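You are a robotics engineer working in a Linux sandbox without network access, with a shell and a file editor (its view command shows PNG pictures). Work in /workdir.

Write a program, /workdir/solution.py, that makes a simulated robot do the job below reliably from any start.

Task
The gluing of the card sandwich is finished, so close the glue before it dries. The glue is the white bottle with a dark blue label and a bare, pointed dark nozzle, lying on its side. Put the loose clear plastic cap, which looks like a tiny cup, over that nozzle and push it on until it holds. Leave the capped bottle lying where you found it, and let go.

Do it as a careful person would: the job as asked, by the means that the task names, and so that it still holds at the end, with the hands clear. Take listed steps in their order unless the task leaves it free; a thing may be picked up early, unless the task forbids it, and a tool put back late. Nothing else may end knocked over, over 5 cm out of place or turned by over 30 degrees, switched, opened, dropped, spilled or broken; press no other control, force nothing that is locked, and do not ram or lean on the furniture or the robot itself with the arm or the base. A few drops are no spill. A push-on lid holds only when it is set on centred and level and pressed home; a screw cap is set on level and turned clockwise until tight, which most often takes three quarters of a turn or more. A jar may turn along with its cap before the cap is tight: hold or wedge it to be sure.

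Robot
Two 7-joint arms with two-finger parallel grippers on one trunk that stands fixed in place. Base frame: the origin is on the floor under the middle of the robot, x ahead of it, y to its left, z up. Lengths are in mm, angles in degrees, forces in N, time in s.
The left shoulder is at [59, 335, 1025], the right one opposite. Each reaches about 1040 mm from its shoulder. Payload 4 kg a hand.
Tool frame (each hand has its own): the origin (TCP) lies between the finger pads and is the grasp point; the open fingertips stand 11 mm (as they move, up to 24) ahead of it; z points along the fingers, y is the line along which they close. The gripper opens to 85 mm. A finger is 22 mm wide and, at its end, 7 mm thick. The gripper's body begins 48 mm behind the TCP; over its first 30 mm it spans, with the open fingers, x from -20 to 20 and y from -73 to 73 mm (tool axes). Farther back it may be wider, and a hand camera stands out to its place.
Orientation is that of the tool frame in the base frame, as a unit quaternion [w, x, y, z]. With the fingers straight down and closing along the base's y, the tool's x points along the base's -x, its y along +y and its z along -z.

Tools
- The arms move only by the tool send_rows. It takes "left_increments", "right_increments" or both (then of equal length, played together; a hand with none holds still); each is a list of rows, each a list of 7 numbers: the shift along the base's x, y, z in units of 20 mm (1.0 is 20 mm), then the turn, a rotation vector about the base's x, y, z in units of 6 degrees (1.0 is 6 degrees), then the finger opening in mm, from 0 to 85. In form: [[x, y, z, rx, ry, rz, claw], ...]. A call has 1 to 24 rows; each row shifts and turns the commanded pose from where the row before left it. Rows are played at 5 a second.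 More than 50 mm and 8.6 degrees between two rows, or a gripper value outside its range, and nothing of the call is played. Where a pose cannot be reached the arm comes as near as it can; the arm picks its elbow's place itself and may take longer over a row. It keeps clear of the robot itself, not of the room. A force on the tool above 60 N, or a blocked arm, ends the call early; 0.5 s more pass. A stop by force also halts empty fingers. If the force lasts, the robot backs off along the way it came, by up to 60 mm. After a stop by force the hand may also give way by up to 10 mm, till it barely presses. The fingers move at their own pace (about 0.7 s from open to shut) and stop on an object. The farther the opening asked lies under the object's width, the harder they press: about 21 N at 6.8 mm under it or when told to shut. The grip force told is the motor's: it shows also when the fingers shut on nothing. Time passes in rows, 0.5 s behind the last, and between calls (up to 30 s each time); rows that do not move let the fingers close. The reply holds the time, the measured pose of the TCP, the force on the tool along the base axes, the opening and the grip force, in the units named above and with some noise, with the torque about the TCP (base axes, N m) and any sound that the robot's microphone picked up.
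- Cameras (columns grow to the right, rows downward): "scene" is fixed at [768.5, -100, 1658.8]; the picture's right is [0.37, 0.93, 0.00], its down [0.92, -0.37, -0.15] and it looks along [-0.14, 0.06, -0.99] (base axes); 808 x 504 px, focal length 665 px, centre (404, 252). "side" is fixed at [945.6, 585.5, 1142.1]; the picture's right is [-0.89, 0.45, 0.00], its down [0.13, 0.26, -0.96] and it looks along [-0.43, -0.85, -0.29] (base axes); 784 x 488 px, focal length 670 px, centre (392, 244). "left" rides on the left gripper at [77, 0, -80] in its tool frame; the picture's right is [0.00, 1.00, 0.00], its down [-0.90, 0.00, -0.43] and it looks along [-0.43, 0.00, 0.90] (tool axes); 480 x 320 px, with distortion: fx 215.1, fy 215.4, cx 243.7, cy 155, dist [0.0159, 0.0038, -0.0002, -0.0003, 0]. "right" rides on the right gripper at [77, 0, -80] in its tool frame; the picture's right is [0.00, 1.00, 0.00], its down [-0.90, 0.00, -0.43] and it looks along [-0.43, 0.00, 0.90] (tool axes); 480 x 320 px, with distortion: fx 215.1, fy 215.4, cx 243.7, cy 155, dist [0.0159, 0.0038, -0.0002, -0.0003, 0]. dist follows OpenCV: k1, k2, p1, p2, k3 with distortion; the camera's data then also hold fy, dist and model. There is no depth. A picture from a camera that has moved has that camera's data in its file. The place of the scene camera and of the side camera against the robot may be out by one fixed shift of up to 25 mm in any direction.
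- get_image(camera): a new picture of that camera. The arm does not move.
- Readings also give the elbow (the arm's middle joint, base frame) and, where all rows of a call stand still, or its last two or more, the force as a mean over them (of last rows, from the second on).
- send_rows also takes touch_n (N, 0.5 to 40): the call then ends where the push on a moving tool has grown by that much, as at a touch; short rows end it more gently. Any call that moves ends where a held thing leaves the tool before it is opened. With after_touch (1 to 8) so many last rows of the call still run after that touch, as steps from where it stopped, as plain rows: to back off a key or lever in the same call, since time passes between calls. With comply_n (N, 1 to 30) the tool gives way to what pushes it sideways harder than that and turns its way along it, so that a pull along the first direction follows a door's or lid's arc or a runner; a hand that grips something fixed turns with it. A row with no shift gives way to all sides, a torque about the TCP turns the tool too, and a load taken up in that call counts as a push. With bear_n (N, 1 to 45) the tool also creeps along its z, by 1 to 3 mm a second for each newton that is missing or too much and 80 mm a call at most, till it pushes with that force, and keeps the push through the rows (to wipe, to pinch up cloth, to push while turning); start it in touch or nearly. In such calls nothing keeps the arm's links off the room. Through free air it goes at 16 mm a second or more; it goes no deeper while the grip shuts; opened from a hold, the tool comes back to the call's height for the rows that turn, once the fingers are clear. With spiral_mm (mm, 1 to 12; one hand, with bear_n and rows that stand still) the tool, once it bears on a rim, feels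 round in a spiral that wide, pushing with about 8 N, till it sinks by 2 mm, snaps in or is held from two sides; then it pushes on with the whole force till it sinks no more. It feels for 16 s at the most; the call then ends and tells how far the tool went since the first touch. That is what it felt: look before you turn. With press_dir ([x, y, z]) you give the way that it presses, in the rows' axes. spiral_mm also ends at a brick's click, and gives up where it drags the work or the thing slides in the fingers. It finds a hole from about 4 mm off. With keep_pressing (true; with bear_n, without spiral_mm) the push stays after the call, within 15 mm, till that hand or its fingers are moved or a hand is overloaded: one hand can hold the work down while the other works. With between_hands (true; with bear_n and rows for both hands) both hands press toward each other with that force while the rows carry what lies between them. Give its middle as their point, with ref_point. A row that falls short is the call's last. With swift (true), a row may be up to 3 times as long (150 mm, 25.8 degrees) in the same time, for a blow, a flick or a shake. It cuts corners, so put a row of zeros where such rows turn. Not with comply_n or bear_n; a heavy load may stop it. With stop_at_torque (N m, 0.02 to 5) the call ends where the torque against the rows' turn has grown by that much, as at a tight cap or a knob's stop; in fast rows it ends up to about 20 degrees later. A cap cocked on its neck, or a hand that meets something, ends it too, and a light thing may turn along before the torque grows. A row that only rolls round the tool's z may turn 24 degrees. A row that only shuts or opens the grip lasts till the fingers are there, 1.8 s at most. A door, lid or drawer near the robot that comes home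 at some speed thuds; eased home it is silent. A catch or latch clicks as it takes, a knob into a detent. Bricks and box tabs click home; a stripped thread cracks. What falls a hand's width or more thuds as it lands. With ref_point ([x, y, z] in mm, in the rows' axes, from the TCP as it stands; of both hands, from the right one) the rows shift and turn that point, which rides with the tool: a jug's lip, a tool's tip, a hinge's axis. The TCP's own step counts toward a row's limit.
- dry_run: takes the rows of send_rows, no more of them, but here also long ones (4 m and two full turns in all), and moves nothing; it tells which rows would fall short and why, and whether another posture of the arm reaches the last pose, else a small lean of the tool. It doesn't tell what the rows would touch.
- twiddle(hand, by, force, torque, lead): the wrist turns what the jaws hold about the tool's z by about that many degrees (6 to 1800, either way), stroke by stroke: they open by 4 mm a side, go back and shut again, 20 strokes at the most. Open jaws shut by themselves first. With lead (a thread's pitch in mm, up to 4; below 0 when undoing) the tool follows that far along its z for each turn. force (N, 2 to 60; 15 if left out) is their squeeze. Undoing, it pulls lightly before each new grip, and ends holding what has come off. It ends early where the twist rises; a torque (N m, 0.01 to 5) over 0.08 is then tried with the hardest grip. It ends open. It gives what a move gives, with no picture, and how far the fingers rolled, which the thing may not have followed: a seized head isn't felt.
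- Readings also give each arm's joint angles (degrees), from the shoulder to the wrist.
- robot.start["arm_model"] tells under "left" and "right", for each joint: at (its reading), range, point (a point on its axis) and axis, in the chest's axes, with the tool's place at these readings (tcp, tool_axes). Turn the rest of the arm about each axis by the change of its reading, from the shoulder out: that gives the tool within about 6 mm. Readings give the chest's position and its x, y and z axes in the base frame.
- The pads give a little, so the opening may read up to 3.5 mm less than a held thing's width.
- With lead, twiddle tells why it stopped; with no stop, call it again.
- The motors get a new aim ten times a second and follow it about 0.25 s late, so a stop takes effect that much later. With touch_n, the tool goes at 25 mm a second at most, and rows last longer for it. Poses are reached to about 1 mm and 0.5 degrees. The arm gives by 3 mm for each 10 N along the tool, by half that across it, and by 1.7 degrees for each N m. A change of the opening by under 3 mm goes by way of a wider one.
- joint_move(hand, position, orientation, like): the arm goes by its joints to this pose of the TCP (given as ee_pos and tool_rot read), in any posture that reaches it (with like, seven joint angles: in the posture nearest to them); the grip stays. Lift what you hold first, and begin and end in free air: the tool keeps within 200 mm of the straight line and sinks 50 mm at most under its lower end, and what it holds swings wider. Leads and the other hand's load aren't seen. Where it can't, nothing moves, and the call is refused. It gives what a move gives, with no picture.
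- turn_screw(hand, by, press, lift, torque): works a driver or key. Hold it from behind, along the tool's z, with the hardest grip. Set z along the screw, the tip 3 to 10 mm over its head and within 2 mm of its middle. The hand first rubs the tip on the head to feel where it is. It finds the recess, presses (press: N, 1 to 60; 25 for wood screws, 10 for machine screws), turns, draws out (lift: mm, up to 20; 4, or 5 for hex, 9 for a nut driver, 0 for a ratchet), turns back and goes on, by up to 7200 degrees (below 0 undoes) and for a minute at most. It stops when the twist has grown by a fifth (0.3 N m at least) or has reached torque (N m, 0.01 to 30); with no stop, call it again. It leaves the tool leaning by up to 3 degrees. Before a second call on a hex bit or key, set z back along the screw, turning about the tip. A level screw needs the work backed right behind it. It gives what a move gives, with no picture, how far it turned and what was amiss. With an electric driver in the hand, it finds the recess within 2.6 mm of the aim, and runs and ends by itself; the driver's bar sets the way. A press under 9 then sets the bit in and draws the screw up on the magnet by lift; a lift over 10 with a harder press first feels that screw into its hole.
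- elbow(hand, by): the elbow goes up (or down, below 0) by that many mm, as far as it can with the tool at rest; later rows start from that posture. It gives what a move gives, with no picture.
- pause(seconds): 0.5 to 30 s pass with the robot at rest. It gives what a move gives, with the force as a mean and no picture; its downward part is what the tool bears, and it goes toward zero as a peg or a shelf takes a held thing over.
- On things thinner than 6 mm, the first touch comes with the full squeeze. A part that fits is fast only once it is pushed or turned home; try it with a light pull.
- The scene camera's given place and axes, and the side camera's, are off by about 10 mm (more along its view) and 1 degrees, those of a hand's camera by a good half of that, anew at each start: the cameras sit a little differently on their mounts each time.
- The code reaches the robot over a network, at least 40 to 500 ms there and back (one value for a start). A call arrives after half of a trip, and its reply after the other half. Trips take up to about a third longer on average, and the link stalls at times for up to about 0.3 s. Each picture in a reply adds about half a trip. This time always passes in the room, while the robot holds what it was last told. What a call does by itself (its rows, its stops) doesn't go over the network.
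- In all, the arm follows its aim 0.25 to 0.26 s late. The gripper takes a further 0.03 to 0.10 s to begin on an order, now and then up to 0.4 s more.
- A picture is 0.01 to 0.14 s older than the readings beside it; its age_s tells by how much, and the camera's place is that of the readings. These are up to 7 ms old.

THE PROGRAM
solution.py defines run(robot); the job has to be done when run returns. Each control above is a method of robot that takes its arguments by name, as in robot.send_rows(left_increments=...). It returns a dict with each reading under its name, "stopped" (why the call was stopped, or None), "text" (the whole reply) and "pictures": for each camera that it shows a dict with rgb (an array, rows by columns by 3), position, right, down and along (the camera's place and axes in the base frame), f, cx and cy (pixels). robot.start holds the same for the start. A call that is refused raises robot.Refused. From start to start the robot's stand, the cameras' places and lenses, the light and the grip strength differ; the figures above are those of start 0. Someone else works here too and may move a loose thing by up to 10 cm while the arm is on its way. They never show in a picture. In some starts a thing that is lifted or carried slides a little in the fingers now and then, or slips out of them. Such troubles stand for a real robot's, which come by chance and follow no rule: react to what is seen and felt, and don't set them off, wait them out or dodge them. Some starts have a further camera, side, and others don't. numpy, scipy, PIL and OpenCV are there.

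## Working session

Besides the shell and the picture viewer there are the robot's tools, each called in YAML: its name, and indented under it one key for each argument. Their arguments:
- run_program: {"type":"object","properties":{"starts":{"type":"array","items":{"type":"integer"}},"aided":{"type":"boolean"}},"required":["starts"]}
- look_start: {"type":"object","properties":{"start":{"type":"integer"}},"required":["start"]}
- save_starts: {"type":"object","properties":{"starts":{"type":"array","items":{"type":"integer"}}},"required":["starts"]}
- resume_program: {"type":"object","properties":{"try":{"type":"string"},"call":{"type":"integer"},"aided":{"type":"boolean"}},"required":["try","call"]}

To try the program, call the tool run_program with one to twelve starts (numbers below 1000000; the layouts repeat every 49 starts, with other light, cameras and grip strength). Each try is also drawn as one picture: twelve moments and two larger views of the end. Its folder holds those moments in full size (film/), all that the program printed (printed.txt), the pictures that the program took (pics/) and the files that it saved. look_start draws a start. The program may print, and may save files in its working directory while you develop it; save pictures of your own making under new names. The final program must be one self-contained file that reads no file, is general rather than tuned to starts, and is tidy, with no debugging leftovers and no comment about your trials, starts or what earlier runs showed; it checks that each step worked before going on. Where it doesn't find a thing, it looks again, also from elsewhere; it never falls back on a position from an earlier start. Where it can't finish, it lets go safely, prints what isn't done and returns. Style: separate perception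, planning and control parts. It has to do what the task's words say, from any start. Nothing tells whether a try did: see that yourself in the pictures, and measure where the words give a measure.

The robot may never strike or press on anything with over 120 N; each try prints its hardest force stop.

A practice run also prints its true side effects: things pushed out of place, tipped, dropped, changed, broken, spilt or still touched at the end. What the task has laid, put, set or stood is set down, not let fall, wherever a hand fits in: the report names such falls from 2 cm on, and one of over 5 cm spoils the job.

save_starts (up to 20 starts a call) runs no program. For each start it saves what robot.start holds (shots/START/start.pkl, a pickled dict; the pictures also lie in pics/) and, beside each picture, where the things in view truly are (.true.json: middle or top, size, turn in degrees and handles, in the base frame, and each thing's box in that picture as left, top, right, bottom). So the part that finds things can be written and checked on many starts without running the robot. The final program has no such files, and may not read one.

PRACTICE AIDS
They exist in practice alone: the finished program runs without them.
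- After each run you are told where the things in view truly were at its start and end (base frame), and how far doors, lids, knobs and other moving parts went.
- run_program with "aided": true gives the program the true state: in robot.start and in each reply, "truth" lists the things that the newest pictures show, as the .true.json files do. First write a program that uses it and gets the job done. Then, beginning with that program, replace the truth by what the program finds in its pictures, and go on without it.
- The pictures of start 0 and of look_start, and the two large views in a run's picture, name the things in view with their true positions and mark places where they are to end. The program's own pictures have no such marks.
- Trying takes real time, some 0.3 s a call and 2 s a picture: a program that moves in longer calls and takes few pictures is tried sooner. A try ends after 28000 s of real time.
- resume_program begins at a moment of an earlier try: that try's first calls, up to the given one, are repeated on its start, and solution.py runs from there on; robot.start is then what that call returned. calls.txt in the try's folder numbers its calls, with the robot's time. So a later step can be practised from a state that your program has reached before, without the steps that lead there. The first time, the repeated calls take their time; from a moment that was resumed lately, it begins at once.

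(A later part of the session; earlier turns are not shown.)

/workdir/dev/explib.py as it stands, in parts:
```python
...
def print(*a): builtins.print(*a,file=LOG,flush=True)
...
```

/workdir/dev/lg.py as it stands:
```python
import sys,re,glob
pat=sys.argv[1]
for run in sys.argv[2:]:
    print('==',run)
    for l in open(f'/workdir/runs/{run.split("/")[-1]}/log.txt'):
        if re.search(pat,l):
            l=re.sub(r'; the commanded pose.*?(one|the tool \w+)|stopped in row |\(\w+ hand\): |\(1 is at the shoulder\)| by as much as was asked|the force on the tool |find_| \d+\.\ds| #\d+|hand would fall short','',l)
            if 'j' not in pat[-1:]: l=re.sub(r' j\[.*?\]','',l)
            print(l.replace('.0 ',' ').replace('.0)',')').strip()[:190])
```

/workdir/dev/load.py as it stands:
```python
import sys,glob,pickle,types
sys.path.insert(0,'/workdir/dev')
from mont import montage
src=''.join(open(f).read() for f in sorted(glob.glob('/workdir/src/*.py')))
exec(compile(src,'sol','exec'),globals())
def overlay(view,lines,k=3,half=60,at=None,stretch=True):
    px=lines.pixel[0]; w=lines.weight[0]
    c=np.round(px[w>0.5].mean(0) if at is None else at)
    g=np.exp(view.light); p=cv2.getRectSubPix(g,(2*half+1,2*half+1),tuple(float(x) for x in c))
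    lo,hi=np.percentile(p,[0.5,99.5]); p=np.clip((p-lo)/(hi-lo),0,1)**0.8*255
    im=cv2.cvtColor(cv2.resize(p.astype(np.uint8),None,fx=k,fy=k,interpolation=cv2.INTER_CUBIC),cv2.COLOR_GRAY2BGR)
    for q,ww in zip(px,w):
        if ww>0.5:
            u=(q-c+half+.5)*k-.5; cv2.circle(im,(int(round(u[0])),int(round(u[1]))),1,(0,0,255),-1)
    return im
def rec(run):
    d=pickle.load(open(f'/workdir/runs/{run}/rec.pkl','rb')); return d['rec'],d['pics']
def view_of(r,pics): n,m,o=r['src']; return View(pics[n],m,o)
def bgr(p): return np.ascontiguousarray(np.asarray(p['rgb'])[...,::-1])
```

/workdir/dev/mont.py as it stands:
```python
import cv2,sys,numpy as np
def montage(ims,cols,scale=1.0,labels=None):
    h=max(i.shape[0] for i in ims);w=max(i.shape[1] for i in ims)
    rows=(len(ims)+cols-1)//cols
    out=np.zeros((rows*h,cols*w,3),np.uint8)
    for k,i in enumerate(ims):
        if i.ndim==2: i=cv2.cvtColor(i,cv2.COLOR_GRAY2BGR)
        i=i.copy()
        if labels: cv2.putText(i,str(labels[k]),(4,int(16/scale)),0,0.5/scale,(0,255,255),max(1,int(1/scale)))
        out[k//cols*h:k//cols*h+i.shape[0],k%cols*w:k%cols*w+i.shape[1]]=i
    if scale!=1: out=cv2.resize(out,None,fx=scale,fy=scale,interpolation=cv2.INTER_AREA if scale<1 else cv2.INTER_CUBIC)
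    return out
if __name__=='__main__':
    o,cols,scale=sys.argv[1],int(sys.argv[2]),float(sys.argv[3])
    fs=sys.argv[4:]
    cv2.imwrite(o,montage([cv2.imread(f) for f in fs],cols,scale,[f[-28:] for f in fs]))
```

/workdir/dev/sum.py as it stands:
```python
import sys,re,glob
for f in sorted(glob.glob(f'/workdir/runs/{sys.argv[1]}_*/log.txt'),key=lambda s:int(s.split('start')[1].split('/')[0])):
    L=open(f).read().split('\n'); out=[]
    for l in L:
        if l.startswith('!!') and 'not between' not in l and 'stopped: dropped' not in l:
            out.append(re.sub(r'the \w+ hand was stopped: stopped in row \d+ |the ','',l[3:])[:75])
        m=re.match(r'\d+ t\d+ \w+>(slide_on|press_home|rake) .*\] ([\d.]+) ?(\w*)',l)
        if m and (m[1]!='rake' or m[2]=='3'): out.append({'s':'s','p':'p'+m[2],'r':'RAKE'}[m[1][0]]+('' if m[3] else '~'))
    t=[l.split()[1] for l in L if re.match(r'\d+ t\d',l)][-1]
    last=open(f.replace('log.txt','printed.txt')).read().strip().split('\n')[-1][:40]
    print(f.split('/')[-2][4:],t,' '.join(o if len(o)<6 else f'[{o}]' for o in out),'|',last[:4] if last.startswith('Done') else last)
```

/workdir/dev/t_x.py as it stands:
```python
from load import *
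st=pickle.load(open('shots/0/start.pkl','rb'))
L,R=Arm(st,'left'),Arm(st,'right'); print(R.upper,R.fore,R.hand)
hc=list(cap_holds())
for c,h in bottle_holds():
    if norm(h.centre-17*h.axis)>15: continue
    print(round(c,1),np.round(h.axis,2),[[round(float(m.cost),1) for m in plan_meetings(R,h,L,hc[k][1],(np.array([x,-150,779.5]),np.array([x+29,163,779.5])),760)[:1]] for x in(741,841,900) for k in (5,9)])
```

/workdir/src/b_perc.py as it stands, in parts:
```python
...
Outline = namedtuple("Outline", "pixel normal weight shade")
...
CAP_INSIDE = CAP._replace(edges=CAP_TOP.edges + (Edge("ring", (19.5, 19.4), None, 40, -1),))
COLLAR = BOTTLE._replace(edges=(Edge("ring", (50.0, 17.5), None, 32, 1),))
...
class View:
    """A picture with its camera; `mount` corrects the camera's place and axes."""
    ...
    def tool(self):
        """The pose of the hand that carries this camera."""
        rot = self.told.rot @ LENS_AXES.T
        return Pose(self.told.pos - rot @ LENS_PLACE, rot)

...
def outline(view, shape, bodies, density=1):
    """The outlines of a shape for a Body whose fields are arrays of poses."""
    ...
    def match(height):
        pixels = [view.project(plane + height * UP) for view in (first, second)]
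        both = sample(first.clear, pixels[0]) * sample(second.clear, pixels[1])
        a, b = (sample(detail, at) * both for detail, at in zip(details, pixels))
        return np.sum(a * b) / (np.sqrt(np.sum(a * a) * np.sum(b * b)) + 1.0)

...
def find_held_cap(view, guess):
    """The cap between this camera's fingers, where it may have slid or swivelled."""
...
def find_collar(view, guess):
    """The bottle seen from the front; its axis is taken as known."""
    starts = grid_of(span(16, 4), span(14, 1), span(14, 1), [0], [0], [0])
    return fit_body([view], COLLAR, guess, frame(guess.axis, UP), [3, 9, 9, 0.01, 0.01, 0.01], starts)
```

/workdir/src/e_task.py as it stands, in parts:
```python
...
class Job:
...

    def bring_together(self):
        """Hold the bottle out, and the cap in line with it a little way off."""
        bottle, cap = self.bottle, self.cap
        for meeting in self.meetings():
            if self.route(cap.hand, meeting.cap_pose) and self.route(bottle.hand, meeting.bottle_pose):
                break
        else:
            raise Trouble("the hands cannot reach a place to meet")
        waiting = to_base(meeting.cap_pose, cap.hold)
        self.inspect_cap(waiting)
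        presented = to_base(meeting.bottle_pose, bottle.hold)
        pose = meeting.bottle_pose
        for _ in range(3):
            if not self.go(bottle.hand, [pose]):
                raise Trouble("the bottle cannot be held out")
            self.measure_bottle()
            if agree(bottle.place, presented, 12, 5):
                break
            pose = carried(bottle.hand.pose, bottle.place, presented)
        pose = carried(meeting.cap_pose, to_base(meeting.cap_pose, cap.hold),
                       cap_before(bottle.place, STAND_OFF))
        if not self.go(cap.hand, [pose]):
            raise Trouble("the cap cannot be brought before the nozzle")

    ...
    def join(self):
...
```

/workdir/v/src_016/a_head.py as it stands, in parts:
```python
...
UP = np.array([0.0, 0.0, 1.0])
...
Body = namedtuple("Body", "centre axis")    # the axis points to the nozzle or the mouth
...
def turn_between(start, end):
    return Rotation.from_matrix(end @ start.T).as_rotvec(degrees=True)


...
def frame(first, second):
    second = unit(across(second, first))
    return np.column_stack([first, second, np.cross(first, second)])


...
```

run_program:
  starts: [18,19,20,21,22,23,9,1]
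  aided: true

```text
start 18: the program ran to its end; ended at 564 s after 283 calls; force stops 0; side effects: none; picture: runs/022_start18/film.png
truly, at the start (base frame, mm): glue bottle middle [791.0, -213.0, 779.0], turned 155.0 degrees
truly, at the end (base frame, mm): glue bottle middle [790.0, -211.0, 780.0], turned 159.0 degrees; clear glue cap middle [771.0, -261.0, 781.0], turned 159.0 degrees
truly, parts that move: inner tile bottom flap turns from 180 (shut) to 0 (open) degrees: 12.1 at the start, 12.1 to 12.1 on the way, 12.1 at the end; inner tile right flap turns from 180 (shut) to 0 (open) degrees: 28.1 at the start, 28.1 to 28.1 on the way, 28.1 at the end; outer tile bottom flap turns from 180 (shut) to 0 (open) degrees: 10.1 at the start, 10.1 to 10.1 on the way, 10.1 at the end; inner tile left flap turns from 180 (shut) to 0 (open) degrees: 16.1 at the start, 16.1 to 16.1 on the way, 16.1 at the end; outer tile right flap turns from 180 (shut) to 0 (open) degrees: 14.1 at the start, 14.1 to 14.1 on the way, 14.1 at the end; outer tile left flap turns from 180 (shut) to 0 (open) degrees: 9.1 at the start, 9.1 to 9.1 on the way, 9.1 at the end; inner tile top flap turns from 180 (shut) to 0 (open) degrees: 34.1 at the start, 34.1 to 34.1 on the way, 34.1 at the end; outer tile top flap turns from 180 (shut) to 0 (open) degrees: 30.1 at the start, 30.1 to 30.1 on the way, 30.1 at the end
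Trouble: the bottle is not between the fingers.
Trouble: the cap is not between the fingers.
Trouble: the left hand fell short.
Trouble: the cap's rim kept catching on the collar.
Done: the glue is closed and lies where it was found.

start 19: the program ran to its end; ended at 262 s after 144 calls; force stops 0; side effects: none; picture: runs/022_start19/film.png
truly, at the start (base frame, mm): glue bottle middle [741.0, -213.0, 779.0], turned 155.0 degrees; clear glue cap middle [770.0, 100.0, 779.0], turned -90.0 degrees
truly, at the end (base frame, mm): glue bottle middle [746.0, -211.0, 780.0], turned -25.0 degrees; clear glue cap middle [724.0, -260.0, 781.0], turned 155.0 degrees
truly, parts that move: inner tile bottom flap turns from 180 (shut) to 0 (open) degrees: 12.1 at the start, 12.1 to 12.1 on the way, 12.1 at the end; inner tile right flap turns from 180 (shut) to 0 (open) degrees: 28.1 at the start, 28.1 to 28.1 on the way, 28.1 at the end; outer tile bottom flap turns from 180 (shut) to 0 (open) degrees: 10.1 at the start, 10.1 to 10.1 on the way, 10.1 at the end; inner tile left flap turns from 180 (shut) to 0 (open) degrees: 16.1 at the start, 16.1 to 16.1 on the way, 16.1 at the end; outer tile right flap turns from 180 (shut) to 0 (open) degrees: 14.1 at the start, 14.1 to 14.1 on the way, 14.1 at the end; outer tile left flap turns from 180 (shut) to 0 (open) degrees: 9.1 at the start, 9.1 to 9.1 on the way, 9.1 at the end; inner tile top flap turns from 180 (shut) to 0 (open) degrees: 34.1 at the start, 34.1 to 34.1 on the way, 34.1 at the end
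Trouble: the cap is not between the fingers.
Trouble: the bottle is not between the fingers.
Done: the glue is closed and lies where it was found.

start 20: the program ran to its end; ended at 291 s after 205 calls; force stops 0; side effects: none; picture: runs/022_start20/film.png
truly, at the start (base frame, mm): glue bottle middle [791.0, -113.0, 779.0], turned 155.0 degrees; clear glue cap middle [820.0, 200.0, 779.0], turned -90.0 degrees
truly, at the end (base frame, mm): glue bottle middle [794.0, -112.0, 780.0], turned 155.0 degrees; clear glue cap middle [772.0, -161.0, 781.0], turned 156.0 degrees
truly, parts that move: inner tile bottom flap turns from 180 (shut) to 0 (open) degrees: 12.1 at the start, 12.1 to 12.1 on the way, 12.1 at the end; inner tile right flap turns from 180 (shut) to 0 (open) degrees: 28.1 at the start, 28.1 to 28.1 on the way, 28.1 at the end; outer tile bottom flap turns from 180 (shut) to 0 (open) degrees: 10.1 at the start, 10.1 to 10.1 on the way, 10.1 at the end; inner tile left flap turns from 180 (shut) to 0 (open) degrees: 16.1 at the start, 16.1 to 16.1 on the way, 16.1 at the end; outer tile right flap turns from 180 (shut) to 0 (open) degrees: 14.1 at the start, 14.1 to 14.1 on the way, 14.1 at the end; inner tile top flap turns from 180 (shut) to 0 (open) degrees: 34.1 at the start, 34.1 to 34.1 on the way, 34.1 at the end
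Trouble: the left hand was stopped: dropped.
Trouble: the cap sat badly between the fingers.
Trouble: the cap is not between the fingers.
Trouble: the bottle is not between the fingers.
Done: the glue is closed and lies where it was found.

start 21: the program ran to its end; ended at 275 s after 182 calls; force stops 0; side effects: none; picture: runs/022_start21/film.png
truly, at the start (base frame, mm): glue bottle middle [841.0, -163.0, 779.0], turned 155.0 degrees
truly, at the end (base frame, mm): glue bottle middle [842.0, -163.0, 780.0], turned 157.0 degrees; clear glue cap middle [820.0, -212.0, 781.0], turned -24.0 degrees
truly, parts that move: inner tile bottom flap turns from 180 (shut) to 0 (open) degrees: 12.1 at the start, 12.1 to 12.1 on the way, 12.1 at the end; inner tile right flap turns from 180 (shut) to 0 (open) degrees: 28.1 at the start, 28.1 to 28.1 on the way, 28.1 at the end; outer tile bottom flap turns from 180 (shut) to 0 (open) degrees: 10.1 at the start, 10.1 to 10.1 on the way, 10.1 at the end; inner tile left flap turns from 180 (shut) to 0 (open) degrees: 16.1 at the start, 16.1 to 16.1 on the way, 16.1 at the end; outer tile right flap turns from 180 (shut) to 0 (open) degrees: 14.1 at the start, 14.1 to 14.1 on the way, 14.1 at the end; outer tile left flap turns from 180 (shut) to 0 (open) degrees: 9.1 at the start, 9.1 to 9.1 on the way, 9.1 at the end; inner tile top flap turns from 180 (shut) to 0 (open) degrees: 34.1 at the start, 34.1 to 34.1 on the way, 34.1 at the end
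Trouble: the cap is not between the fingers.
Trouble: the cap is not between the fingers.
Trouble: the cap has slid between the fingers.
Done: the glue is closed and lies where it was found.

start 22: the program ran to its end; ended at 264 s after 151 calls; force stops 0; side effects: none; picture: runs/022_start22/film.png
truly, at the start (base frame, mm): glue bottle middle [741.0, -163.0, 779.0], turned 155.0 degrees; clear glue cap middle [770.0, 150.0, 779.0], turned -90.0 degrees
truly, at the end (base frame, mm): glue bottle middle [740.0, -161.0, 780.0], turned 155.0 degrees; clear glue cap middle [717.0, -209.0, 781.0], turned 155.0 degrees
truly, parts that move: inner tile bottom flap turns from 180 (shut) to 0 (open) degrees: 12.1 at the start, 12.1 to 12.1 on the way, 12.1 at the end; inner tile right flap turns from 180 (shut) to 0 (open) degrees: 28.1 at the start, 28.1 to 28.1 on the way, 28.1 at the end; outer tile bottom flap turns from 180 (shut) to 0 (open) degrees: 10.1 at the start, 10.1 to 10.1 on the way, 10.1 at the end; inner tile left flap turns from 180 (shut) to 0 (open) degrees: 16.1 at the start, 16.1 to 16.1 on the way, 16.1 at the end; outer tile right flap turns from 180 (shut) to 0 (open) degrees: 14.1 at the start, 14.1 to 14.1 on the way, 14.1 at the end; outer tile left flap turns from 180 (shut) to 0 (open) degrees: 9.1 at the start, 9.1 to 9.1 on the way, 9.1 at the end; inner tile top flap turns from 180 (shut) to 0 (open) degrees: 34.1 at the start, 34.1 to 34.1 on the way, 34.1 at the end
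Trouble: the left hand was stopped: dropped.
Trouble: the cap is not between the fingers.
Trouble: the right hand was stopped: dropped.
Trouble: the bottle is not between the fingers.
Done: the glue is closed and lies where it was found.

start 23: the program ran to its end; ended at 293 s after 198 calls; force stops 0; side effects: none; picture: runs/022_start23/film.png
truly, at the start (base frame, mm): glue bottle middle [791.0, -163.0, 779.0], turned 155.0 degrees
truly, at the end (base frame, mm): glue bottle middle [797.0, -164.0, 780.0], turned 156.0 degrees; clear glue cap middle [776.0, -213.0, 781.0], turned 157.0 degrees
truly, parts that move: inner tile bottom flap turns from 180 (shut) to 0 (open) degrees: 12.1 at the start, 12.1 to 12.1 on the way, 12.1 at the end; inner tile right flap turns from 180 (shut) to 0 (open) degrees: 28.1 at the start, 28.1 to 28.1 on the way, 28.1 at the end; outer tile bottom flap turns from 180 (shut) to 0 (open) degrees: 10.1 at the start, 10.1 to 10.1 on the way, 10.1 at the end; inner tile left flap turns from 180 (shut) to 0 (open) degrees: 16.1 at the start, 16.1 to 16.1 on the way, 16.1 at the end; outer tile right flap turns from 180 (shut) to 0 (open) degrees: 14.1 at the start, 14.1 to 14.1 on the way, 14.1 at the end; outer tile left flap turns from 180 (shut) to 0 (open) degrees: 9.1 at the start, 9.1 to 9.1 on the way, 9.1 at the end; inner tile top flap turns from 180 (shut) to 0 (open) degrees: 34.1 at the start, 34.1 to 34.1 on the way, 34.1 at the end
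Trouble: the cap is not between the fingers.
Trouble: the left hand was stopped: dropped.
Trouble: the cap sat badly between the fingers.
Trouble: the bottle is not between the fingers.
Done: the glue is closed and lies where it was found.

start 9: the program ran to its end; ended at 254 s after 165 calls; force stops 0; side effects: none; picture: runs/022_start9/film.png
truly, at the start (base frame, mm): glue bottle middle [841.0, -163.0, 779.0], turned 155.0 degrees; clear glue cap middle [870.0, 150.0, 779.0], turned -90.0 degrees
truly, at the end (base frame, mm): glue bottle middle [840.0, -163.0, 780.0], turned 155.0 degrees; clear glue cap middle [818.0, -211.0, 781.0], turned -25.0 degrees
truly, parts that move: inner tile bottom flap turns from 180 (shut) to 0 (open) degrees: 12.1 at the start, 12.1 to 12.1 on the way, 12.1 at the end; inner tile right flap turns from 180 (shut) to 0 (open) degrees: 28.1 at the start, 28.1 to 28.1 on the way, 28.1 at the end; outer tile bottom flap turns from 180 (shut) to 0 (open) degrees: 10.1 at the start, 10.1 to 10.1 on the way, 10.1 at the end; inner tile left flap turns from 180 (shut) to 0 (open) degrees: 16.1 at the start, 16.1 to 16.1 on the way, 16.1 at the end; outer tile right flap turns from 180 (shut) to 0 (open) degrees: 14.1 at the start, 14.1 to 14.1 on the way, 14.1 at the end; outer tile left flap turns from 180 (shut) to 0 (open) degrees: 9.1 at the start, 9.1 to 9.1 on the way, 9.1 at the end; inner tile top flap turns from 180 (shut) to 0 (open) degrees: 34.1 at the start, 34.1 to 34.1 on the way, 34.1 at the end
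Trouble: the cap is not between the fingers.
Trouble: the cap is not between the fingers.
Trouble: the cap is not between the fingers.
Done: the glue is closed and lies where it was found.

start 1: the program ran to its end; ended at 199 s after 78 calls; force stops 0; side effects: none; picture: runs/022_start1/film.png
truly, at the start (base frame, mm): glue bottle middle [741.0, -213.0, 779.0], turned 155.0 degrees; clear glue cap middle [770.0, 100.0, 779.0], turned -90.0 degrees
truly, at the end (base frame, mm): glue bottle middle [754.0, -214.0, 780.0], turned 158.0 degrees; clear glue cap middle [734.0, -264.0, 781.0], turned 158.0 degrees
truly, parts that move: inner tile bottom flap turns from 180 (shut) to 0 (open) degrees: 12.1 at the start, 12.1 to 12.1 on the way, 12.1 at the end; inner tile right flap turns from 180 (shut) to 0 (open) degrees: 28.1 at the start, 28.1 to 28.1 on the way, 28.1 at the end; outer tile bottom flap turns from 180 (shut) to 0 (open) degrees: 10.1 at the start, 10.1 to 10.1 on the way, 10.1 at the end; inner tile left flap turns from 180 (shut) to 0 (open) degrees: 16.1 at the start, 16.1 to 16.1 on the way, 16.1 at the end; outer tile right flap turns from 180 (shut) to 0 (open) degrees: 14.1 at the start, 14.1 to 14.1 on the way, 14.1 at the end; outer tile left flap turns from 180 (shut) to 0 (open) degrees: 9.1 at the start, 9.1 to 9.1 on the way, 9.1 at the end; inner tile top flap turns from 180 (shut) to 0 (open) degrees: 34.1 at the start, 34.1 to 34.1 on the way, 34.1 at the end; outer tile top flap turns from 180 (shut) to 0 (open) degrees: 30.1 at the start, 30.1 to 30.1 on the way, 30.1 at the end
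Trouble: the right hand was stopped: dropped.
Done: the glue is closed and lies where it was found.
```

```bash
cd /workdir && sed -i "s/if m and (m\[1\]!='rake' or m\[2\]=='3')/if m and (m[1]!='rake' or m[2]=='3') and (m[1]!='slide_on' or m[2]!='3')/; s/and 'stopped: dropped' not in l/and 'stopped: dropped' not in l and 'left the tool' not in l/" dev/sum.py; python dev/sum.py 022 | sed 's/bring_together/bt/g' | cut -c1-330; python dev/lg.py 'resting.* cap|changes|find_held_cap|!! .*(DROP|badly|short|rim|slid)|fetch_cap>(take|set_down) L n1' 022_start18 022_start20 022_start23 | cut -c1-135
```

```text
start1 t195 s s p13 p3 [DROP right put_back>set_down] | Done
start9 t250 [DROP left bt>inspect_cap] [DROP left bt>inspect_cap] s p13 p3 | Done
start18 t562 [DROP right join>bt] [DROP left bt>inspect_cap] [reach_over>rake left hand fell short] RAKE~ RAKE RAKE s s s s s s s s [join>slide_on cap's rim kept catching on collar] s s s s s p13 p3 | Done
start19 t259 [DROP left bt>inspect_cap] [DROP right join>bt] s p13 p3 | Done
start20 t288 [DROP left bt>inspect_cap] [bt>inspect_cap cap sat badly between fingers] [DROP left bt>inspect_cap] s p13 p3 | Done
start21 t272 [DROP left bt>inspect_cap] [DROP left bt>inspect_cap] s s [slide_on>sight_collar cap has slid between fingers] s p13 p3 | Done
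start22 t261 [DROP left bt>inspect_cap] [DROP left bt>inspect_cap] [DROP right join>bt] s p13 p3 | Done
start23 t289 [DROP left bt>inspect_cap] [DROP left bt>inspect_cap] [bt>inspect_cap cap sat badly between fingers] s p13 p18 p3 | Done
== 022_start18
12 resting cap (815.5 100.6 780.9) h-109 p-90 0.58 next 0.53 0.45 T(820 100 779) y-90 t0
12 resting cap (823.1 102.7 781.5) h-146 p-90 0.52 next 0.44 0.41 T(820 100 779) y-90 t0
15 resting cap (817.7 100.2 780.1) h-34 p-90 0.77 next 0.46 0.43 T(820 100 779) y-90 t0
18 resting cap (818.1 100.5 781.1) h-42 p-90 0.70 next 0.41 0.32 T(820 100 779) y-90 t0
20 t79 fetch_cap>take L n17 (812.4 103.3 794) F(-0.2 0.5 0.4) ask64 w64.6 g0.1 og0 4
33 held_cap (764.7 59.5 810.9) h-80 p-32 0.72 slid(3.1 0.1 -1.5) 0.4 T(765 59 811) y-28 t58
!! DROP right join>bring_together
!! DROP left bring_together>inspect_cap
68 resting cap (744.2 121.7 780.1) h94 p3 0.11 next 0.11 0.10 T(886 -131 780) y106 t93
71 resting cap (716.3 40.6 779.8) h-15 p3 0.08 next 0.07 0.07 T(886 -131 780) y106 t93
74 resting cap (722.1 137.9 780.2) h75 p3 0.16 next 0.12 0.12 T(886 -131 780) y106 t93
77 resting cap (732.1 180.1 779.7) h-107 p-90 0.29 next 0.13 0.11 T(886 -131 780) y106 t93
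77 resting cap (746.2 81.5 779) h-126 p3 0.07 next 0.06 0.04 T(886 -131 780) y106 t93
80 resting cap (882.6 -129.3 779.9) h-141 p3 0.25 next 0.21 0.20 T(886 -131 780) y106 t93
80 changes (799.7 -122.7)6.3 (780.8 -85.3)5.9 (882.4 -237.4)3.3 (877.7 -106.3)3 T(886 -131 780) y106 t93
85 resting cap (882.6 -130.7 779.6) h-140 p3 0.41 next 0.25 0.09 T(886 -131 780) y106 t93
!! reach_over>rake the left hand fell short
97 resting cap (884.8 -131.1 779.3) h-140 p3 0.49 next 0.36 0.24 T(886 -131 780) y106 t93
113 resting cap (861.7 -101 779.4) h-145 p3 0.42 next 0.24 0.22 T(862 -102 779) y126 t93
125 resting cap (848.9 -83.5 780) h-146 p3 0.54 next 0.38 0.15 T(851 -84 780) y149 t93
137 resting cap (824.5 -43.8 780.1) h-152 p3 0.49 next 0.32 0.16 T(826 -44 780) y-60 t93
140 resting cap (824.9 -44.4 779.4) h-154 p3 0.67 next 0.43 0.38 T(826 -44 780) y-60 t93
143 t311 fetch_cap>take L n1 (813.3 -47.6 784.7) F(-0.4 -0.3 0.7) ask64 w64.1 g0 og6.3 4
146 t318 fetch_cap>set_down L n18 (813.8 110.8 798.9) F(0.2 -0.2 0) ask32 w41.3 g40.6 og6.2
154 resting cap (819.6 100.4 779) h106 p3 0.68 next 0.39 0.23 T(821 100 779) y-162 t93
157 resting cap (820.7 101 779) h106 p3 0.68 next 0.37 0.19 T(821 100 779) y-162 t93
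159 t346 fetch_cap>take L n15 (817 99.6 791.9) F(-0.3 -0.3 0.3) ask64 w64.4 g0.1 og6 4
162 t352 fetch_cap>set_down L n17 (813.8 103.5 802.4) F(-0.2 -0.2 0.6) ask32 w40.8 g40.4 og6.1
171 resting cap (812.5 101.4 779.3) h32 p3 0.65 next 0.44 0.17 T(814 102 780) y121 t93
175 resting cap (814.4 102.1 779.7) h31 p3 0.63 next 0.35 0.35 T(814 102 780) y121 t93
185 held_cap (797.9 63.2 810.6) h-92 p-31 0.63 slid(1.6 -0.1 -0.6) 0.9 T(798 64 812) y-70 t59
188 held_cap (797.3 63.6 812.2) h-61 p-27 0.63 slid(1.1 -0.1 -0.6) 0.6 T(797 64 813) y-48 t63
191 held_cap (796.8 62.8 810.4) h-116 p-27 0.71 slid(0.8 -0 -0.6) 1.1 T(797 63 811) y-76 t63
!! join>slide_on the cap's rim kept catching on the collar
227 held_cap (797.2 63.4 810.3) h-90 p-31 0.62 slid(1 -0.1 -0.1) 0.6 T(798 64 811) y-70 t58
230 held_cap (796 62.5 811.2) h-60 p-26 0.68 slid(1 -0.2 -0.1) 0.7 T(796 63 812) y-49 t63
== 022_start20
11 resting cap (823.7 200.1 778.6) h-100 p-90 0.58 next 0.48 0.44 T(820 200 779) y-90 t0
11 resting cap (818.1 198 778.1) h106 p-90 0.53 next 0.42 0.41 T(820 200 779) y-90 t0
14 resting cap (821.7 199.4 778.4) h14 p-90 0.74 next 0.51 0.48 T(820 200 779) y-90 t0
17 resting cap (820.8 199.7 780.3) h5 p-90 0.59 next 0.37 0.26 T(820 200 779) y-90 t0
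19 t76 fetch_cap>take L n17 (812.9 201.7 791.4) F(-0.5 0.5 -0.8) ask64 w64.5 g0.1 og0.1 4
!! DROP left bring_together>inspect_cap
59 held_cap (776.7 147.6 795.8) h-74 p-36 0.49 slid(17.1 -0.1 -10.1) 7.3 T(775 151 793) y-48 t37
62 held_cap (782.7 151.4 801.5) h-43 p-30 0.43 slid(18.4 0.1 -10.3) 7.5 T(779 155 799) y-27 t43
65 held_cap (773.9 140 800.5) h-91 p-25 0.39 slid(19.3 3.6 -11.7) 13.1 T(771 147 797) y-61 t40
68 held_cap (783.8 158.8 802.1) h-23 p-33 0.44 slid(19.3 0.2 -7.9) 2.3 T(780 164 801) y-17 t43
!! bring_together>inspect_cap the cap sat badly between the fingers
78 resting cap (834.1 203.6 779.5) h8 p-90 0.74 next 0.47 0.45 T(833 204 779) y-101 t0
81 resting cap (833.4 203.8 781) h2 p-90 0.64 next 0.38 0.33 T(833 204 779) y-101 t0
83 t147 fetch_cap>take L n17 (826 206.3 792.9) F(0.1 0.7 0) ask64 w64 g0.1 og6.3 4
!! DROP left bring_together>inspect_cap
102 resting cap (784.2 133.2 779.9) h-7 p-90 0.75 next 0.46 0.46 T(783 133 779) y-64 t0
105 resting cap (783.4 133.1 781.5) h-5 p-90 0.60 next 0.28 0.25 T(783 133 779) y-64 t0
107 t175 fetch_cap>take L n17 (775.4 135.5 793.7) F(-0.6 -0.5 -0.3) ask64 w64.5 g0.1 og6.9 4
120 held_cap (766 154.6 812.2) h-80 p-31 0.79 slid(2.9 -0.2 -0.9) 0.7 T(765 155 813) y-3 t59
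160 held_cap (765.7 157.6 811.2) h-80 p-31 0.77 slid(0.1 0 0) 0.1 T(764 158 812) y-3 t59
== 022_start23
12 resting cap (822.5 150.3 775.2) h106 p-90 0.66 next 0.52 0.49 T(820 150 779) y-90 t0
12 resting cap (822.1 145 774.6) h-81 p-90 0.54 next 0.47 0.44 T(820 150 779) y-90 t0
15 resting cap (820.8 149.7 776.4) h117 p-90 0.68 next 0.49 0.45 T(820 150 779) y-90 t0
18 resting cap (819.2 150.1 778.4) h-11 p-90 0.66 next 0.42 0.33 T(820 150 779) y-90 t0
20 t78 fetch_cap>take L n18 (813.1 153.5 789) F(0.6 -0.5 -0.3) ask64 w64.3 g0.1 og0 4
!! DROP left bring_together>inspect_cap
48 resting cap (764.8 102 778.8) h3 p-90 0.78 next 0.47 0.47 T(765 102 779) y-55 t0
51 resting cap (763.7 102.2 780.6) h-25 p-90 0.71 next 0.39 0.33 T(765 102 779) y-55 t0
53 t123 fetch_cap>take L n17 (754.5 104.9 790.8) F(0.1 0.6 -0.7) ask64 w64.2 g0.1 og4.6 4
!! DROP left bring_together>inspect_cap
78 held_cap (743.8 85.7 795.3) h-69 p-41 0.73 slid(20.5 -1.5 -6.3) 9.7 T(743 88 797) y4 t49
!! bring_together>inspect_cap the cap sat badly between the fingers
88 resting cap (819.1 151.5 779.6) h1 p-90 0.79 next 0.45 0.45 T(820 151 779) y-47 t0
91 resting cap (818.7 151.6 780.8) h-13 p-90 0.69 next 0.34 0.30 T(820 151 779) y-47 t0
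93 t163 fetch_cap>take L n17 (812.7 153 791.3) F(0.6 -0.3 0.1) ask64 w64.3 g0.3 og4.6 4
106 held_cap (734 97.3 812.9) h-69 p-30 0.68 slid(1.9 -0.3 -0.2) 1.5 T(734 97 813) y14 t60
109 held_cap (733.6 96.2 811.2) h-40 p-26 0.83 slid(1.4 -0.1 -0.1) 1.1 T(734 95 811) y42 t64
151 held_cap (767.1 108.3 810.8) h-80 p-31 0.70 slid(0.4 -0.1 -0.1) 0.4 T(767 108 811) y6 t59
```

```bash
cd /workdir && export OMP_NUM_THREADS=1 && cat > dev/t_rim.py <<'EOF'
from load import *
import re
ims=[];lab=[]
def fmt(v): return '('+' '.join(f'{x:4.1f}' for x in v)+')'
for run in sys.argv[1:]:
    run=run.split('/')[-1]
    R,P=rec(run); L=open(f'runs/{run}/log.txt').read().split('\n')
    prev=None
    for l in L:
        m=re.match(r'(\d+) t\d+ (\S+) L n\d+ \((.*?)\)',l)
        if not m: continue
        pos=np.array(m[3].split(),float)
        if m[2].endswith('slide_on') and '] 2.5' in l:
            n=int(m[1])-1
            rs=[r for r in R if r['src'][0]==n]
            if not rs: continue
            v=view_of(rs[0],P); cap=Body(*rs[0]['args'][0]); b,sc=find_collar(v,Body(*rs[1]['args'][0]))
            ax=frame(-b.axis,UP); d=(pos-prev)@ax
            miss=(cap.centre+19.5*cap.axis-b.centre-53*b.axis)@ax
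            T=rs[1]['truth']
            ok=d[0]+miss[0]>9.7
            print(run[-7:],n,'ok ' if ok else 'RIM','at',fmt(miss+d),'cap err',fmt((T['cap']['centre']-cap.centre)@ax),'bottle err',fmt((T['bottle']['centre']-b.centre)@ax),'tilts',T['cap']['tilt'],T['bottle']['tilt'],T['bottle']['yaw'],f'h{np.degrees(np.arctan2(b.axis[1],b.axis[0])):.1f} p{np.degrees(np.arcsin(b.axis[2])):.1f}','eye',fmt((v.eye-cap.centre)@ax))
            Ls=Outline(*(np.concatenate(f,axis=1) for f in zip(outline(v,CAP_INSIDE,cap),outline(v,COLLAR,b))))
            if not ok: ims.append(overlay(v,Ls,k=4,half=46)); lab.append(run[-7:]+f' {n} '+('ok' if ok else 'RIM'))
        prev=pos
    ims=ims[:1];lab=lab[:1]
    for r in [r for r in R if r['fn']=='find_held_cap'][-3:]:
        v=view_of(r,P); c,s=find_held_cap(v,Body(*r['args'][0])); ims.append(overlay(v,outline(v,CAP_INSIDE,c),k=4,half=46)); lab.append(f"{r['src'][0]} {s:.2f}")
if ims: cv2.imwrite('v/m.png',montage(ims[:4],4,1,lab[:4]))
EOF
python dev/t_rim.py 018_start1 018_start10 022_start18
```

```text
_start1 52 RIM at ( 2.2  0.4  1.9) cap err ( 0.7  0.2  0.6) bottle err ( 0.2 -0.5  0.0) tilts 83 82 15.0 h90.4 p7.4 eye (-124.3  0.4  2.3)
_start1 55 RIM at ( 1.5 -1.6  0.8) cap err ( 1.2  0.7 -0.1) bottle err ( 0.2  0.8 -0.1) tilts 83 82 14.0 h90.4 p7.1 eye (-124.3  0.9  2.4)
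_start1 58 RIM at ( 3.2 -1.2  1.2) cap err ( 0.2  1.0  0.8) bottle err (-0.1 -0.3  0.4) tilts 83 82 14.0 h90.4 p7.1 eye (-124.3  0.9  2.6)
_start1 61 RIM at ( 2.2 -1.7  0.5) cap err ( 0.6  0.7  0.5) bottle err (-0.2  0.1  0.3) tilts 83 82 14.0 h90.4 p7.1 eye (-124.3  0.0  2.8)
_start1 64 RIM at ( 2.9 -0.6 -1.2) cap err ( 0.9  1.3 -0.3) bottle err ( 0.4  0.0  0.5) tilts 83 82 14.0 h90.4 p7.1 eye (-124.3  0.1  2.8)
_start1 67 ok  at (16.4 -0.8  0.3) cap err ( 1.2  1.0  0.1) bottle err ( 0.7  0.0  0.7) tilts 83 82 14.0 h90.4 p7.1 eye (-124.3  0.0  2.9)
start10 48 RIM at ( 2.9 -0.7 -0.4) cap err (-0.8  1.1  1.1) bottle err (-1.3 -0.1  1.1) tilts 82 82 -1.0 h90.1 p7.7 eye (-117.7  1.3 -2.9)
start10 51 RIM at ( 2.9 -0.3 -1.3) cap err (-0.9  1.0  1.0) bottle err (-1.4  0.4  1.1) tilts 82 82 -1.0 h90.2 p7.7 eye (-117.7  1.4 -3.0)
start10 54 RIM at ( 3.0  0.9  0.8) cap err (-1.6  0.6  0.6) bottle err (-1.3 -0.4  1.5) tilts 82 82 -1.0 h90.4 p7.8 eye (-117.7  1.2 -3.4)
start10 57 RIM at ( 2.1 -1.2  0.3) cap err (-1.7  0.6  0.5) bottle err (-1.6  0.7  1.4) tilts 81 82 -1.0 h90.6 p7.7 eye (-117.7  1.6 -3.4)
start10 60 ok  at (16.4 -0.2  0.2) cap err (-1.5  0.1  0.6) bottle err (-2.2 -0.6  1.5) tilts 82 82 -1.0 h90.6 p7.7 eye (-117.7  0.6 -3.2)
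start18 199 RIM at ( 3.6  0.7  1.2) cap err (-0.3  0.7 -0.9) bottle err ( 0.5 -0.0 -1.7) tilts 82 82 3.0 h89.2 p7.9 eye (-121.2  7.1  9.9)
start18 202 RIM at ( 3.9 -0.3  1.2) cap err (-0.4  0.1 -1.0) bottle err ( 0.2 -0.3 -1.4) tilts 82 82 3.0 h89.2 p7.9 eye (-121.2  7.4  9.8)
start18 205 RIM at ( 3.4 -0.2  1.6) cap err (-0.4  0.0 -0.9) bottle err ( 0.4 -0.5 -1.0) tilts 82 82 2.0 h89.2 p7.9 eye (-121.2  7.4  9.7)
start18 208 RIM at ( 3.4 -0.8  0.6) cap err (-0.3  0.5 -0.5) bottle err ( 0.0 -1.0 -1.7) tilts 82 82 2.0 h89.2 p7.9 eye (-121.2  7.3  9.8)
start18 211 RIM at ( 3.9  0.6  0.5) cap err ( 0.2  0.1 -1.1) bottle err (-0.1 -0.2 -1.2) tilts 82 82 2.0 h89.1 p7.8 eye (-121.1  7.6 10.5)
start18 214 RIM at ( 3.7 -0.5  2.5) cap err ( 0.3  0.1 -0.4) bottle err (-0.1  0.2 -1.9) tilts 82 82 2.0 h88.8 p7.6 eye (-121.2  7.4  9.4)
start18 217 RIM at ( 3.6  0.6  0.4) cap err ( 0.1  0.4 -0.3) bottle err ( 0.2 -0.0 -1.5) tilts 82 82 2.0 h88.8 p7.6 eye (-121.2  7.4 10.4)
start18 220 RIM at ( 3.7 -0.7  0.9) cap err (-0.5  0.7 -0.6) bottle err ( 0.9 -0.4 -1.4) tilts 82 82 2.0 h88.8 p7.6 eye (-121.2  7.8  9.9)
start18 238 RIM at ( 4.6  0.1  1.2) cap err (-0.8  0.5 -0.9) bottle err ( 0.7 -0.2 -1.4) tilts 82 82 3.0 h89.3 p7.8 eye (-122.3  6.9  8.9)
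start18 241 RIM at ( 3.6 -0.6  1.3) cap err (-1.3  0.9 -0.9) bottle err ( 0.5 -0.6 -1.5) tilts 81 82 3.0 h89.0 p7.7 eye (-122.2  7.8  9.3)
start18 244 RIM at ( 4.9 -0.2  1.2) cap err (-0.7  1.1 -0.4) bottle err ( 1.1 -0.3 -1.3) tilts 82 82 3.0 h89.0 p7.7 eye (-122.2  7.1  9.4)
start18 247 RIM at ( 5.0 -1.4  0.9) cap err (-1.1  0.5 -0.8) bottle err ( 0.6 -0.7 -1.7) tilts 82 82 2.0 h88.8 p7.5 eye (-122.2  6.9  9.3)
start18 250 ok  at (18.3 -0.7  0.5) cap err (-1.4  0.2 -0.4) bottle err ( 0.5 -0.1 -1.6) tilts 82 82 2.0 h88.8 p7.5 eye (-122.3  7.0  8.2)
```

View /workdir/v/m.png

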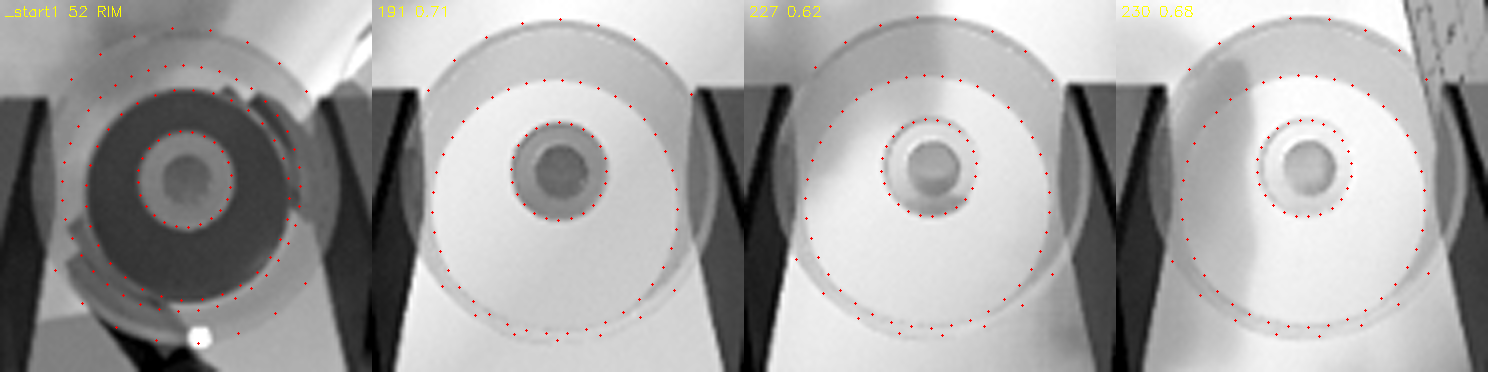

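```bash
cd /workdir && export OMP_NUM_THREADS=1 && sed "s/'at',fmt(miss+d),'cap err'.*/'miss',fmt(miss),'at',fmt(miss+d),re.search(r'F\\\\(.*?\\\\)',l)[0],re.search(r'j\\\\[.*?\\\\]',l)[0])/" dev/t_rim.py > dev/t_x.py && python dev/t_x.py 018_start1 022_start18
```

```text
_start1 52 RIM miss (-5.6 -1.7 -0.0) at ( 2.2  0.4  1.9) F(0.1 0.5 -0.2) j[90, 53, -24, -141]
_start1 55 RIM miss (-8.3  1.1  0.5) at ( 1.5 -1.6  0.8) F(-0.5 0.8 -0.5) j[90, 52, -23, -140]
_start1 58 RIM miss (-6.5 -0.1 -0.9) at ( 3.2 -1.2  1.2) F(0.0 1.3 -0.6) j[90, 51, -24, -139]
_start1 61 RIM miss (-6.9 -0.3  1.3) at ( 2.2 -1.7  0.5) F(-0.4 0.5 -0.7) j[89, 51, -22, -139]
_start1 64 RIM miss (-7.8 -0.1  0.3) at ( 2.9 -0.6 -1.2) F(0.5 0.7 -0.2) j[89, 51, -22, -139]
_start1 67 ok  miss (-7.6 -0.8  1.1) at (16.4 -0.8  0.3) F(0.5 -0.4 0.5) j[87, 49, -22, -138]
start18 199 RIM miss (-7.5 -0.8  0.5) at ( 3.6  0.7  1.2) F(0.5 0.2 0.0) j[72, 30, -79, 135]
start18 202 RIM miss (-6.8  0.6  0.9) at ( 3.9 -0.3  1.2) F(-0.2 0.8 0.6) j[71, 30, -80, 135]
start18 205 RIM miss (-7.5  0.4  1.1) at ( 3.4 -0.2  1.6) F(1.1 1.3 0.1) j[71, 30, -79, 135]
start18 208 RIM miss (-6.2  0.7  1.1) at ( 3.4 -0.8  0.6) F(-0.3 2.3 -0.3) j[70, 30, -79, 135]
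start18 211 RIM miss (-6.6 -0.1  1.1) at ( 3.9  0.6  0.5) F(0.2 0.4 0.4) j[70, 31, -78, 135]
start18 214 RIM miss (-7.8  1.6  1.4) at ( 3.7 -0.5  2.5) F(0.1 0.4 -0.3) j[70, 31, -78, 135]
start18 217 RIM miss (-7.2  0.0 -0.5) at ( 3.6  0.6  0.4) F(0.3 0.6 0.5) j[69, 31, -78, 135]
start18 220 RIM miss (-6.8 -0.8  1.0) at ( 3.7 -0.7  0.9) F(0.0 0.7 0.0) j[69, 30, -77, 135]
start18 238 RIM miss (-7.7 -0.6  2.6) at ( 4.6  0.1  1.2) F(0.0 1.3 1.2) j[75, 28, -78, 142]
start18 241 RIM miss (-7.6 -0.5  1.9) at ( 3.6 -0.6  1.3) F(0.2 1.0 0.0) j[74, 28, -78, 143]
start18 244 RIM miss (-6.7  0.9  0.5) at ( 4.9 -0.2  1.2) F(-1.0 0.9 0.1) j[73, 28, -78, 143]
start18 247 RIM miss (-7.8  1.2  0.8) at ( 5.0 -1.4  0.9) F(-0.6 0.7 -0.1) j[73, 28, -77, 143]
start18 250 ok  miss (-7.3  0.1  1.7) at (18.3 -0.7  0.5) F(0.7 0.2 -1.4) j[71, 29, -75, 142]
```

```bash
cd /workdir && python - <<'EOF'
import sys; sys.path.insert(0,'dev')
from load import *
np.set_printoptions(precision=2,suppress=True)
for i in (0,1,10,14,15,18,19,20):
    s=pickle.load(open(f'shots/{i}/start.pkl','rb')); v=View(s['pictures']['left']); R=Rotation.from_quat(np.roll(s['left_tool_rot'],-1)).as_matrix()
    print(i,(v.tool.pos-s['left_ee_pos'])@R,turn_between(R,v.tool.rot)@R, s['pictures']['left']['right'])
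EOF
python dev/lg.py 'mount|collar|slide_on L' 022_start18 | cut -c1-125 | sed -n '5,24p'
```

```text
0 [-0.69  0.88  0.6 ] [0.01 0.01 0.11] [ 0.  1. -0.]
1 [0.28 0.93 0.28] [-0.04 -0.01  0.02] [0. 1. 0.]
10 [-0.56 -0.71  0.33] [-0.05  0.03 -0.01] [-0.  1.  0.]
14 [-0.82  0.96  0.48] [ 0.02 -0.09  0.01] [ 0.  1. -0.]
15 [-0.44  0.94  0.26] [ 0.01  0.01 -0.03] [-0.  1. -0.]
18 [0.62 0.35 0.22] [ 0.06 -0.06  0.13] [ 0.  1. -0.]
19 [0.68 0.27 0.08] [ 0.06 -0.01 -0.11] [-0.  1. -0.]
20 [-0.81 -0.28  0.49] [-0.01 -0.08  0.02] [ 0.  1. -0.]
15 mount (-1.2 -0.4 1.1 0 0.1 0.1)
18 mount (-1.2 -0.3 1.1 0.1 0.1 0.2)
24 mount (1.9 -3.3 10.4 0.1 0.2 0)
44 mount (1.8 -3.3 10.4 0.1 0.2 -0)
68 mount (-1.2 -0.3 1.1 0.1 0.1 0.2)
197 collar (794.8 -133.2 801.3) h89 p8 0.68 moved(0.4 1.3 -1.9) T(797 -133 801) y3 t82 C(799 -18 817) y-12 t82
198 t419 join>slide_on L n11 (790.5 -43 819.4) F(0.3 -0.4 -0.4) ask32 w39.9 g40 og6.3 3
199 collar (795.3 -132.5 801.1) h89 p8 0.81 moved(0.7 -0.3 0.4) T(797 -133 801) y3 t82 C(797 -53 812) y-12 t82
200 t423 join>slide_on L n21 (789.6 -54.1 819.4) F(0.5 0.2 0) ask32 w39.9 g39.7 og6 2.5 10 changed
201 t424 join>slide_on L n4 (790.5 -45 820) F(-0.4 0.4 0.3) ask32 w39.9 g40 og5.3 3
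202 collar (795.6 -133.8 800.3) h89 p8 0.81 moved(0.1 -0.4 0.2) T(797 -134 800) y3 t82 C(797 -55 812) y-12 t82
203 t428 join>slide_on L n21 (790 -55.5 817.6) F(-0.2 0.8 0.6) ask32 w39.9 g40.2 og6.2 2.5 10 changed
204 t429 join>slide_on L n4 (790.4 -46.4 819.1) F(0.1 -0.4 -0.1) ask32 w39.9 g40 og6 3
205 collar (796 -135.6 799.6) h89 p8 0.82 moved(0.3 -0.1 -0.1) T(797 -136 799) y2 t82 C(797 -56 811) y-12 t82
206 t433 join>slide_on L n21 (789.8 -57.1 817) F(1.1 1.3 0.1) ask32 w39.9 g39.9 og5.9 2.5 11 changed
207 t434 join>slide_on L n4 (791 -49.3 818.4) F(0.3 -0.6 0.1) ask32 w39.9 g39.2 og6 3
208 collar (796.3 -137.1 799) h89 p8 0.82 moved(0.1 -0.1 -0) T(798 -137 798) y2 t82 C(797 -59 811) y-12 t82
209 t438 join>slide_on L n21 (791.4 -58.6 815.6) F(-0.3 2.3 -0.3) ask32 w39.9 g40 og5.8 2.5 11 changed
210 t440 join>slide_on L n4 (791.6 -50.3 816.7) F(0.1 -0.6 -0.4) ask32 w39.9 g40.3 og5.8 3
211 collar (796.8 -139.1 798.2) h89 p8 0.83 moved(-0 -0.1 -0.2) T(798 -139 798) y2 t82 C(798 -61 809) y-12 t82
```

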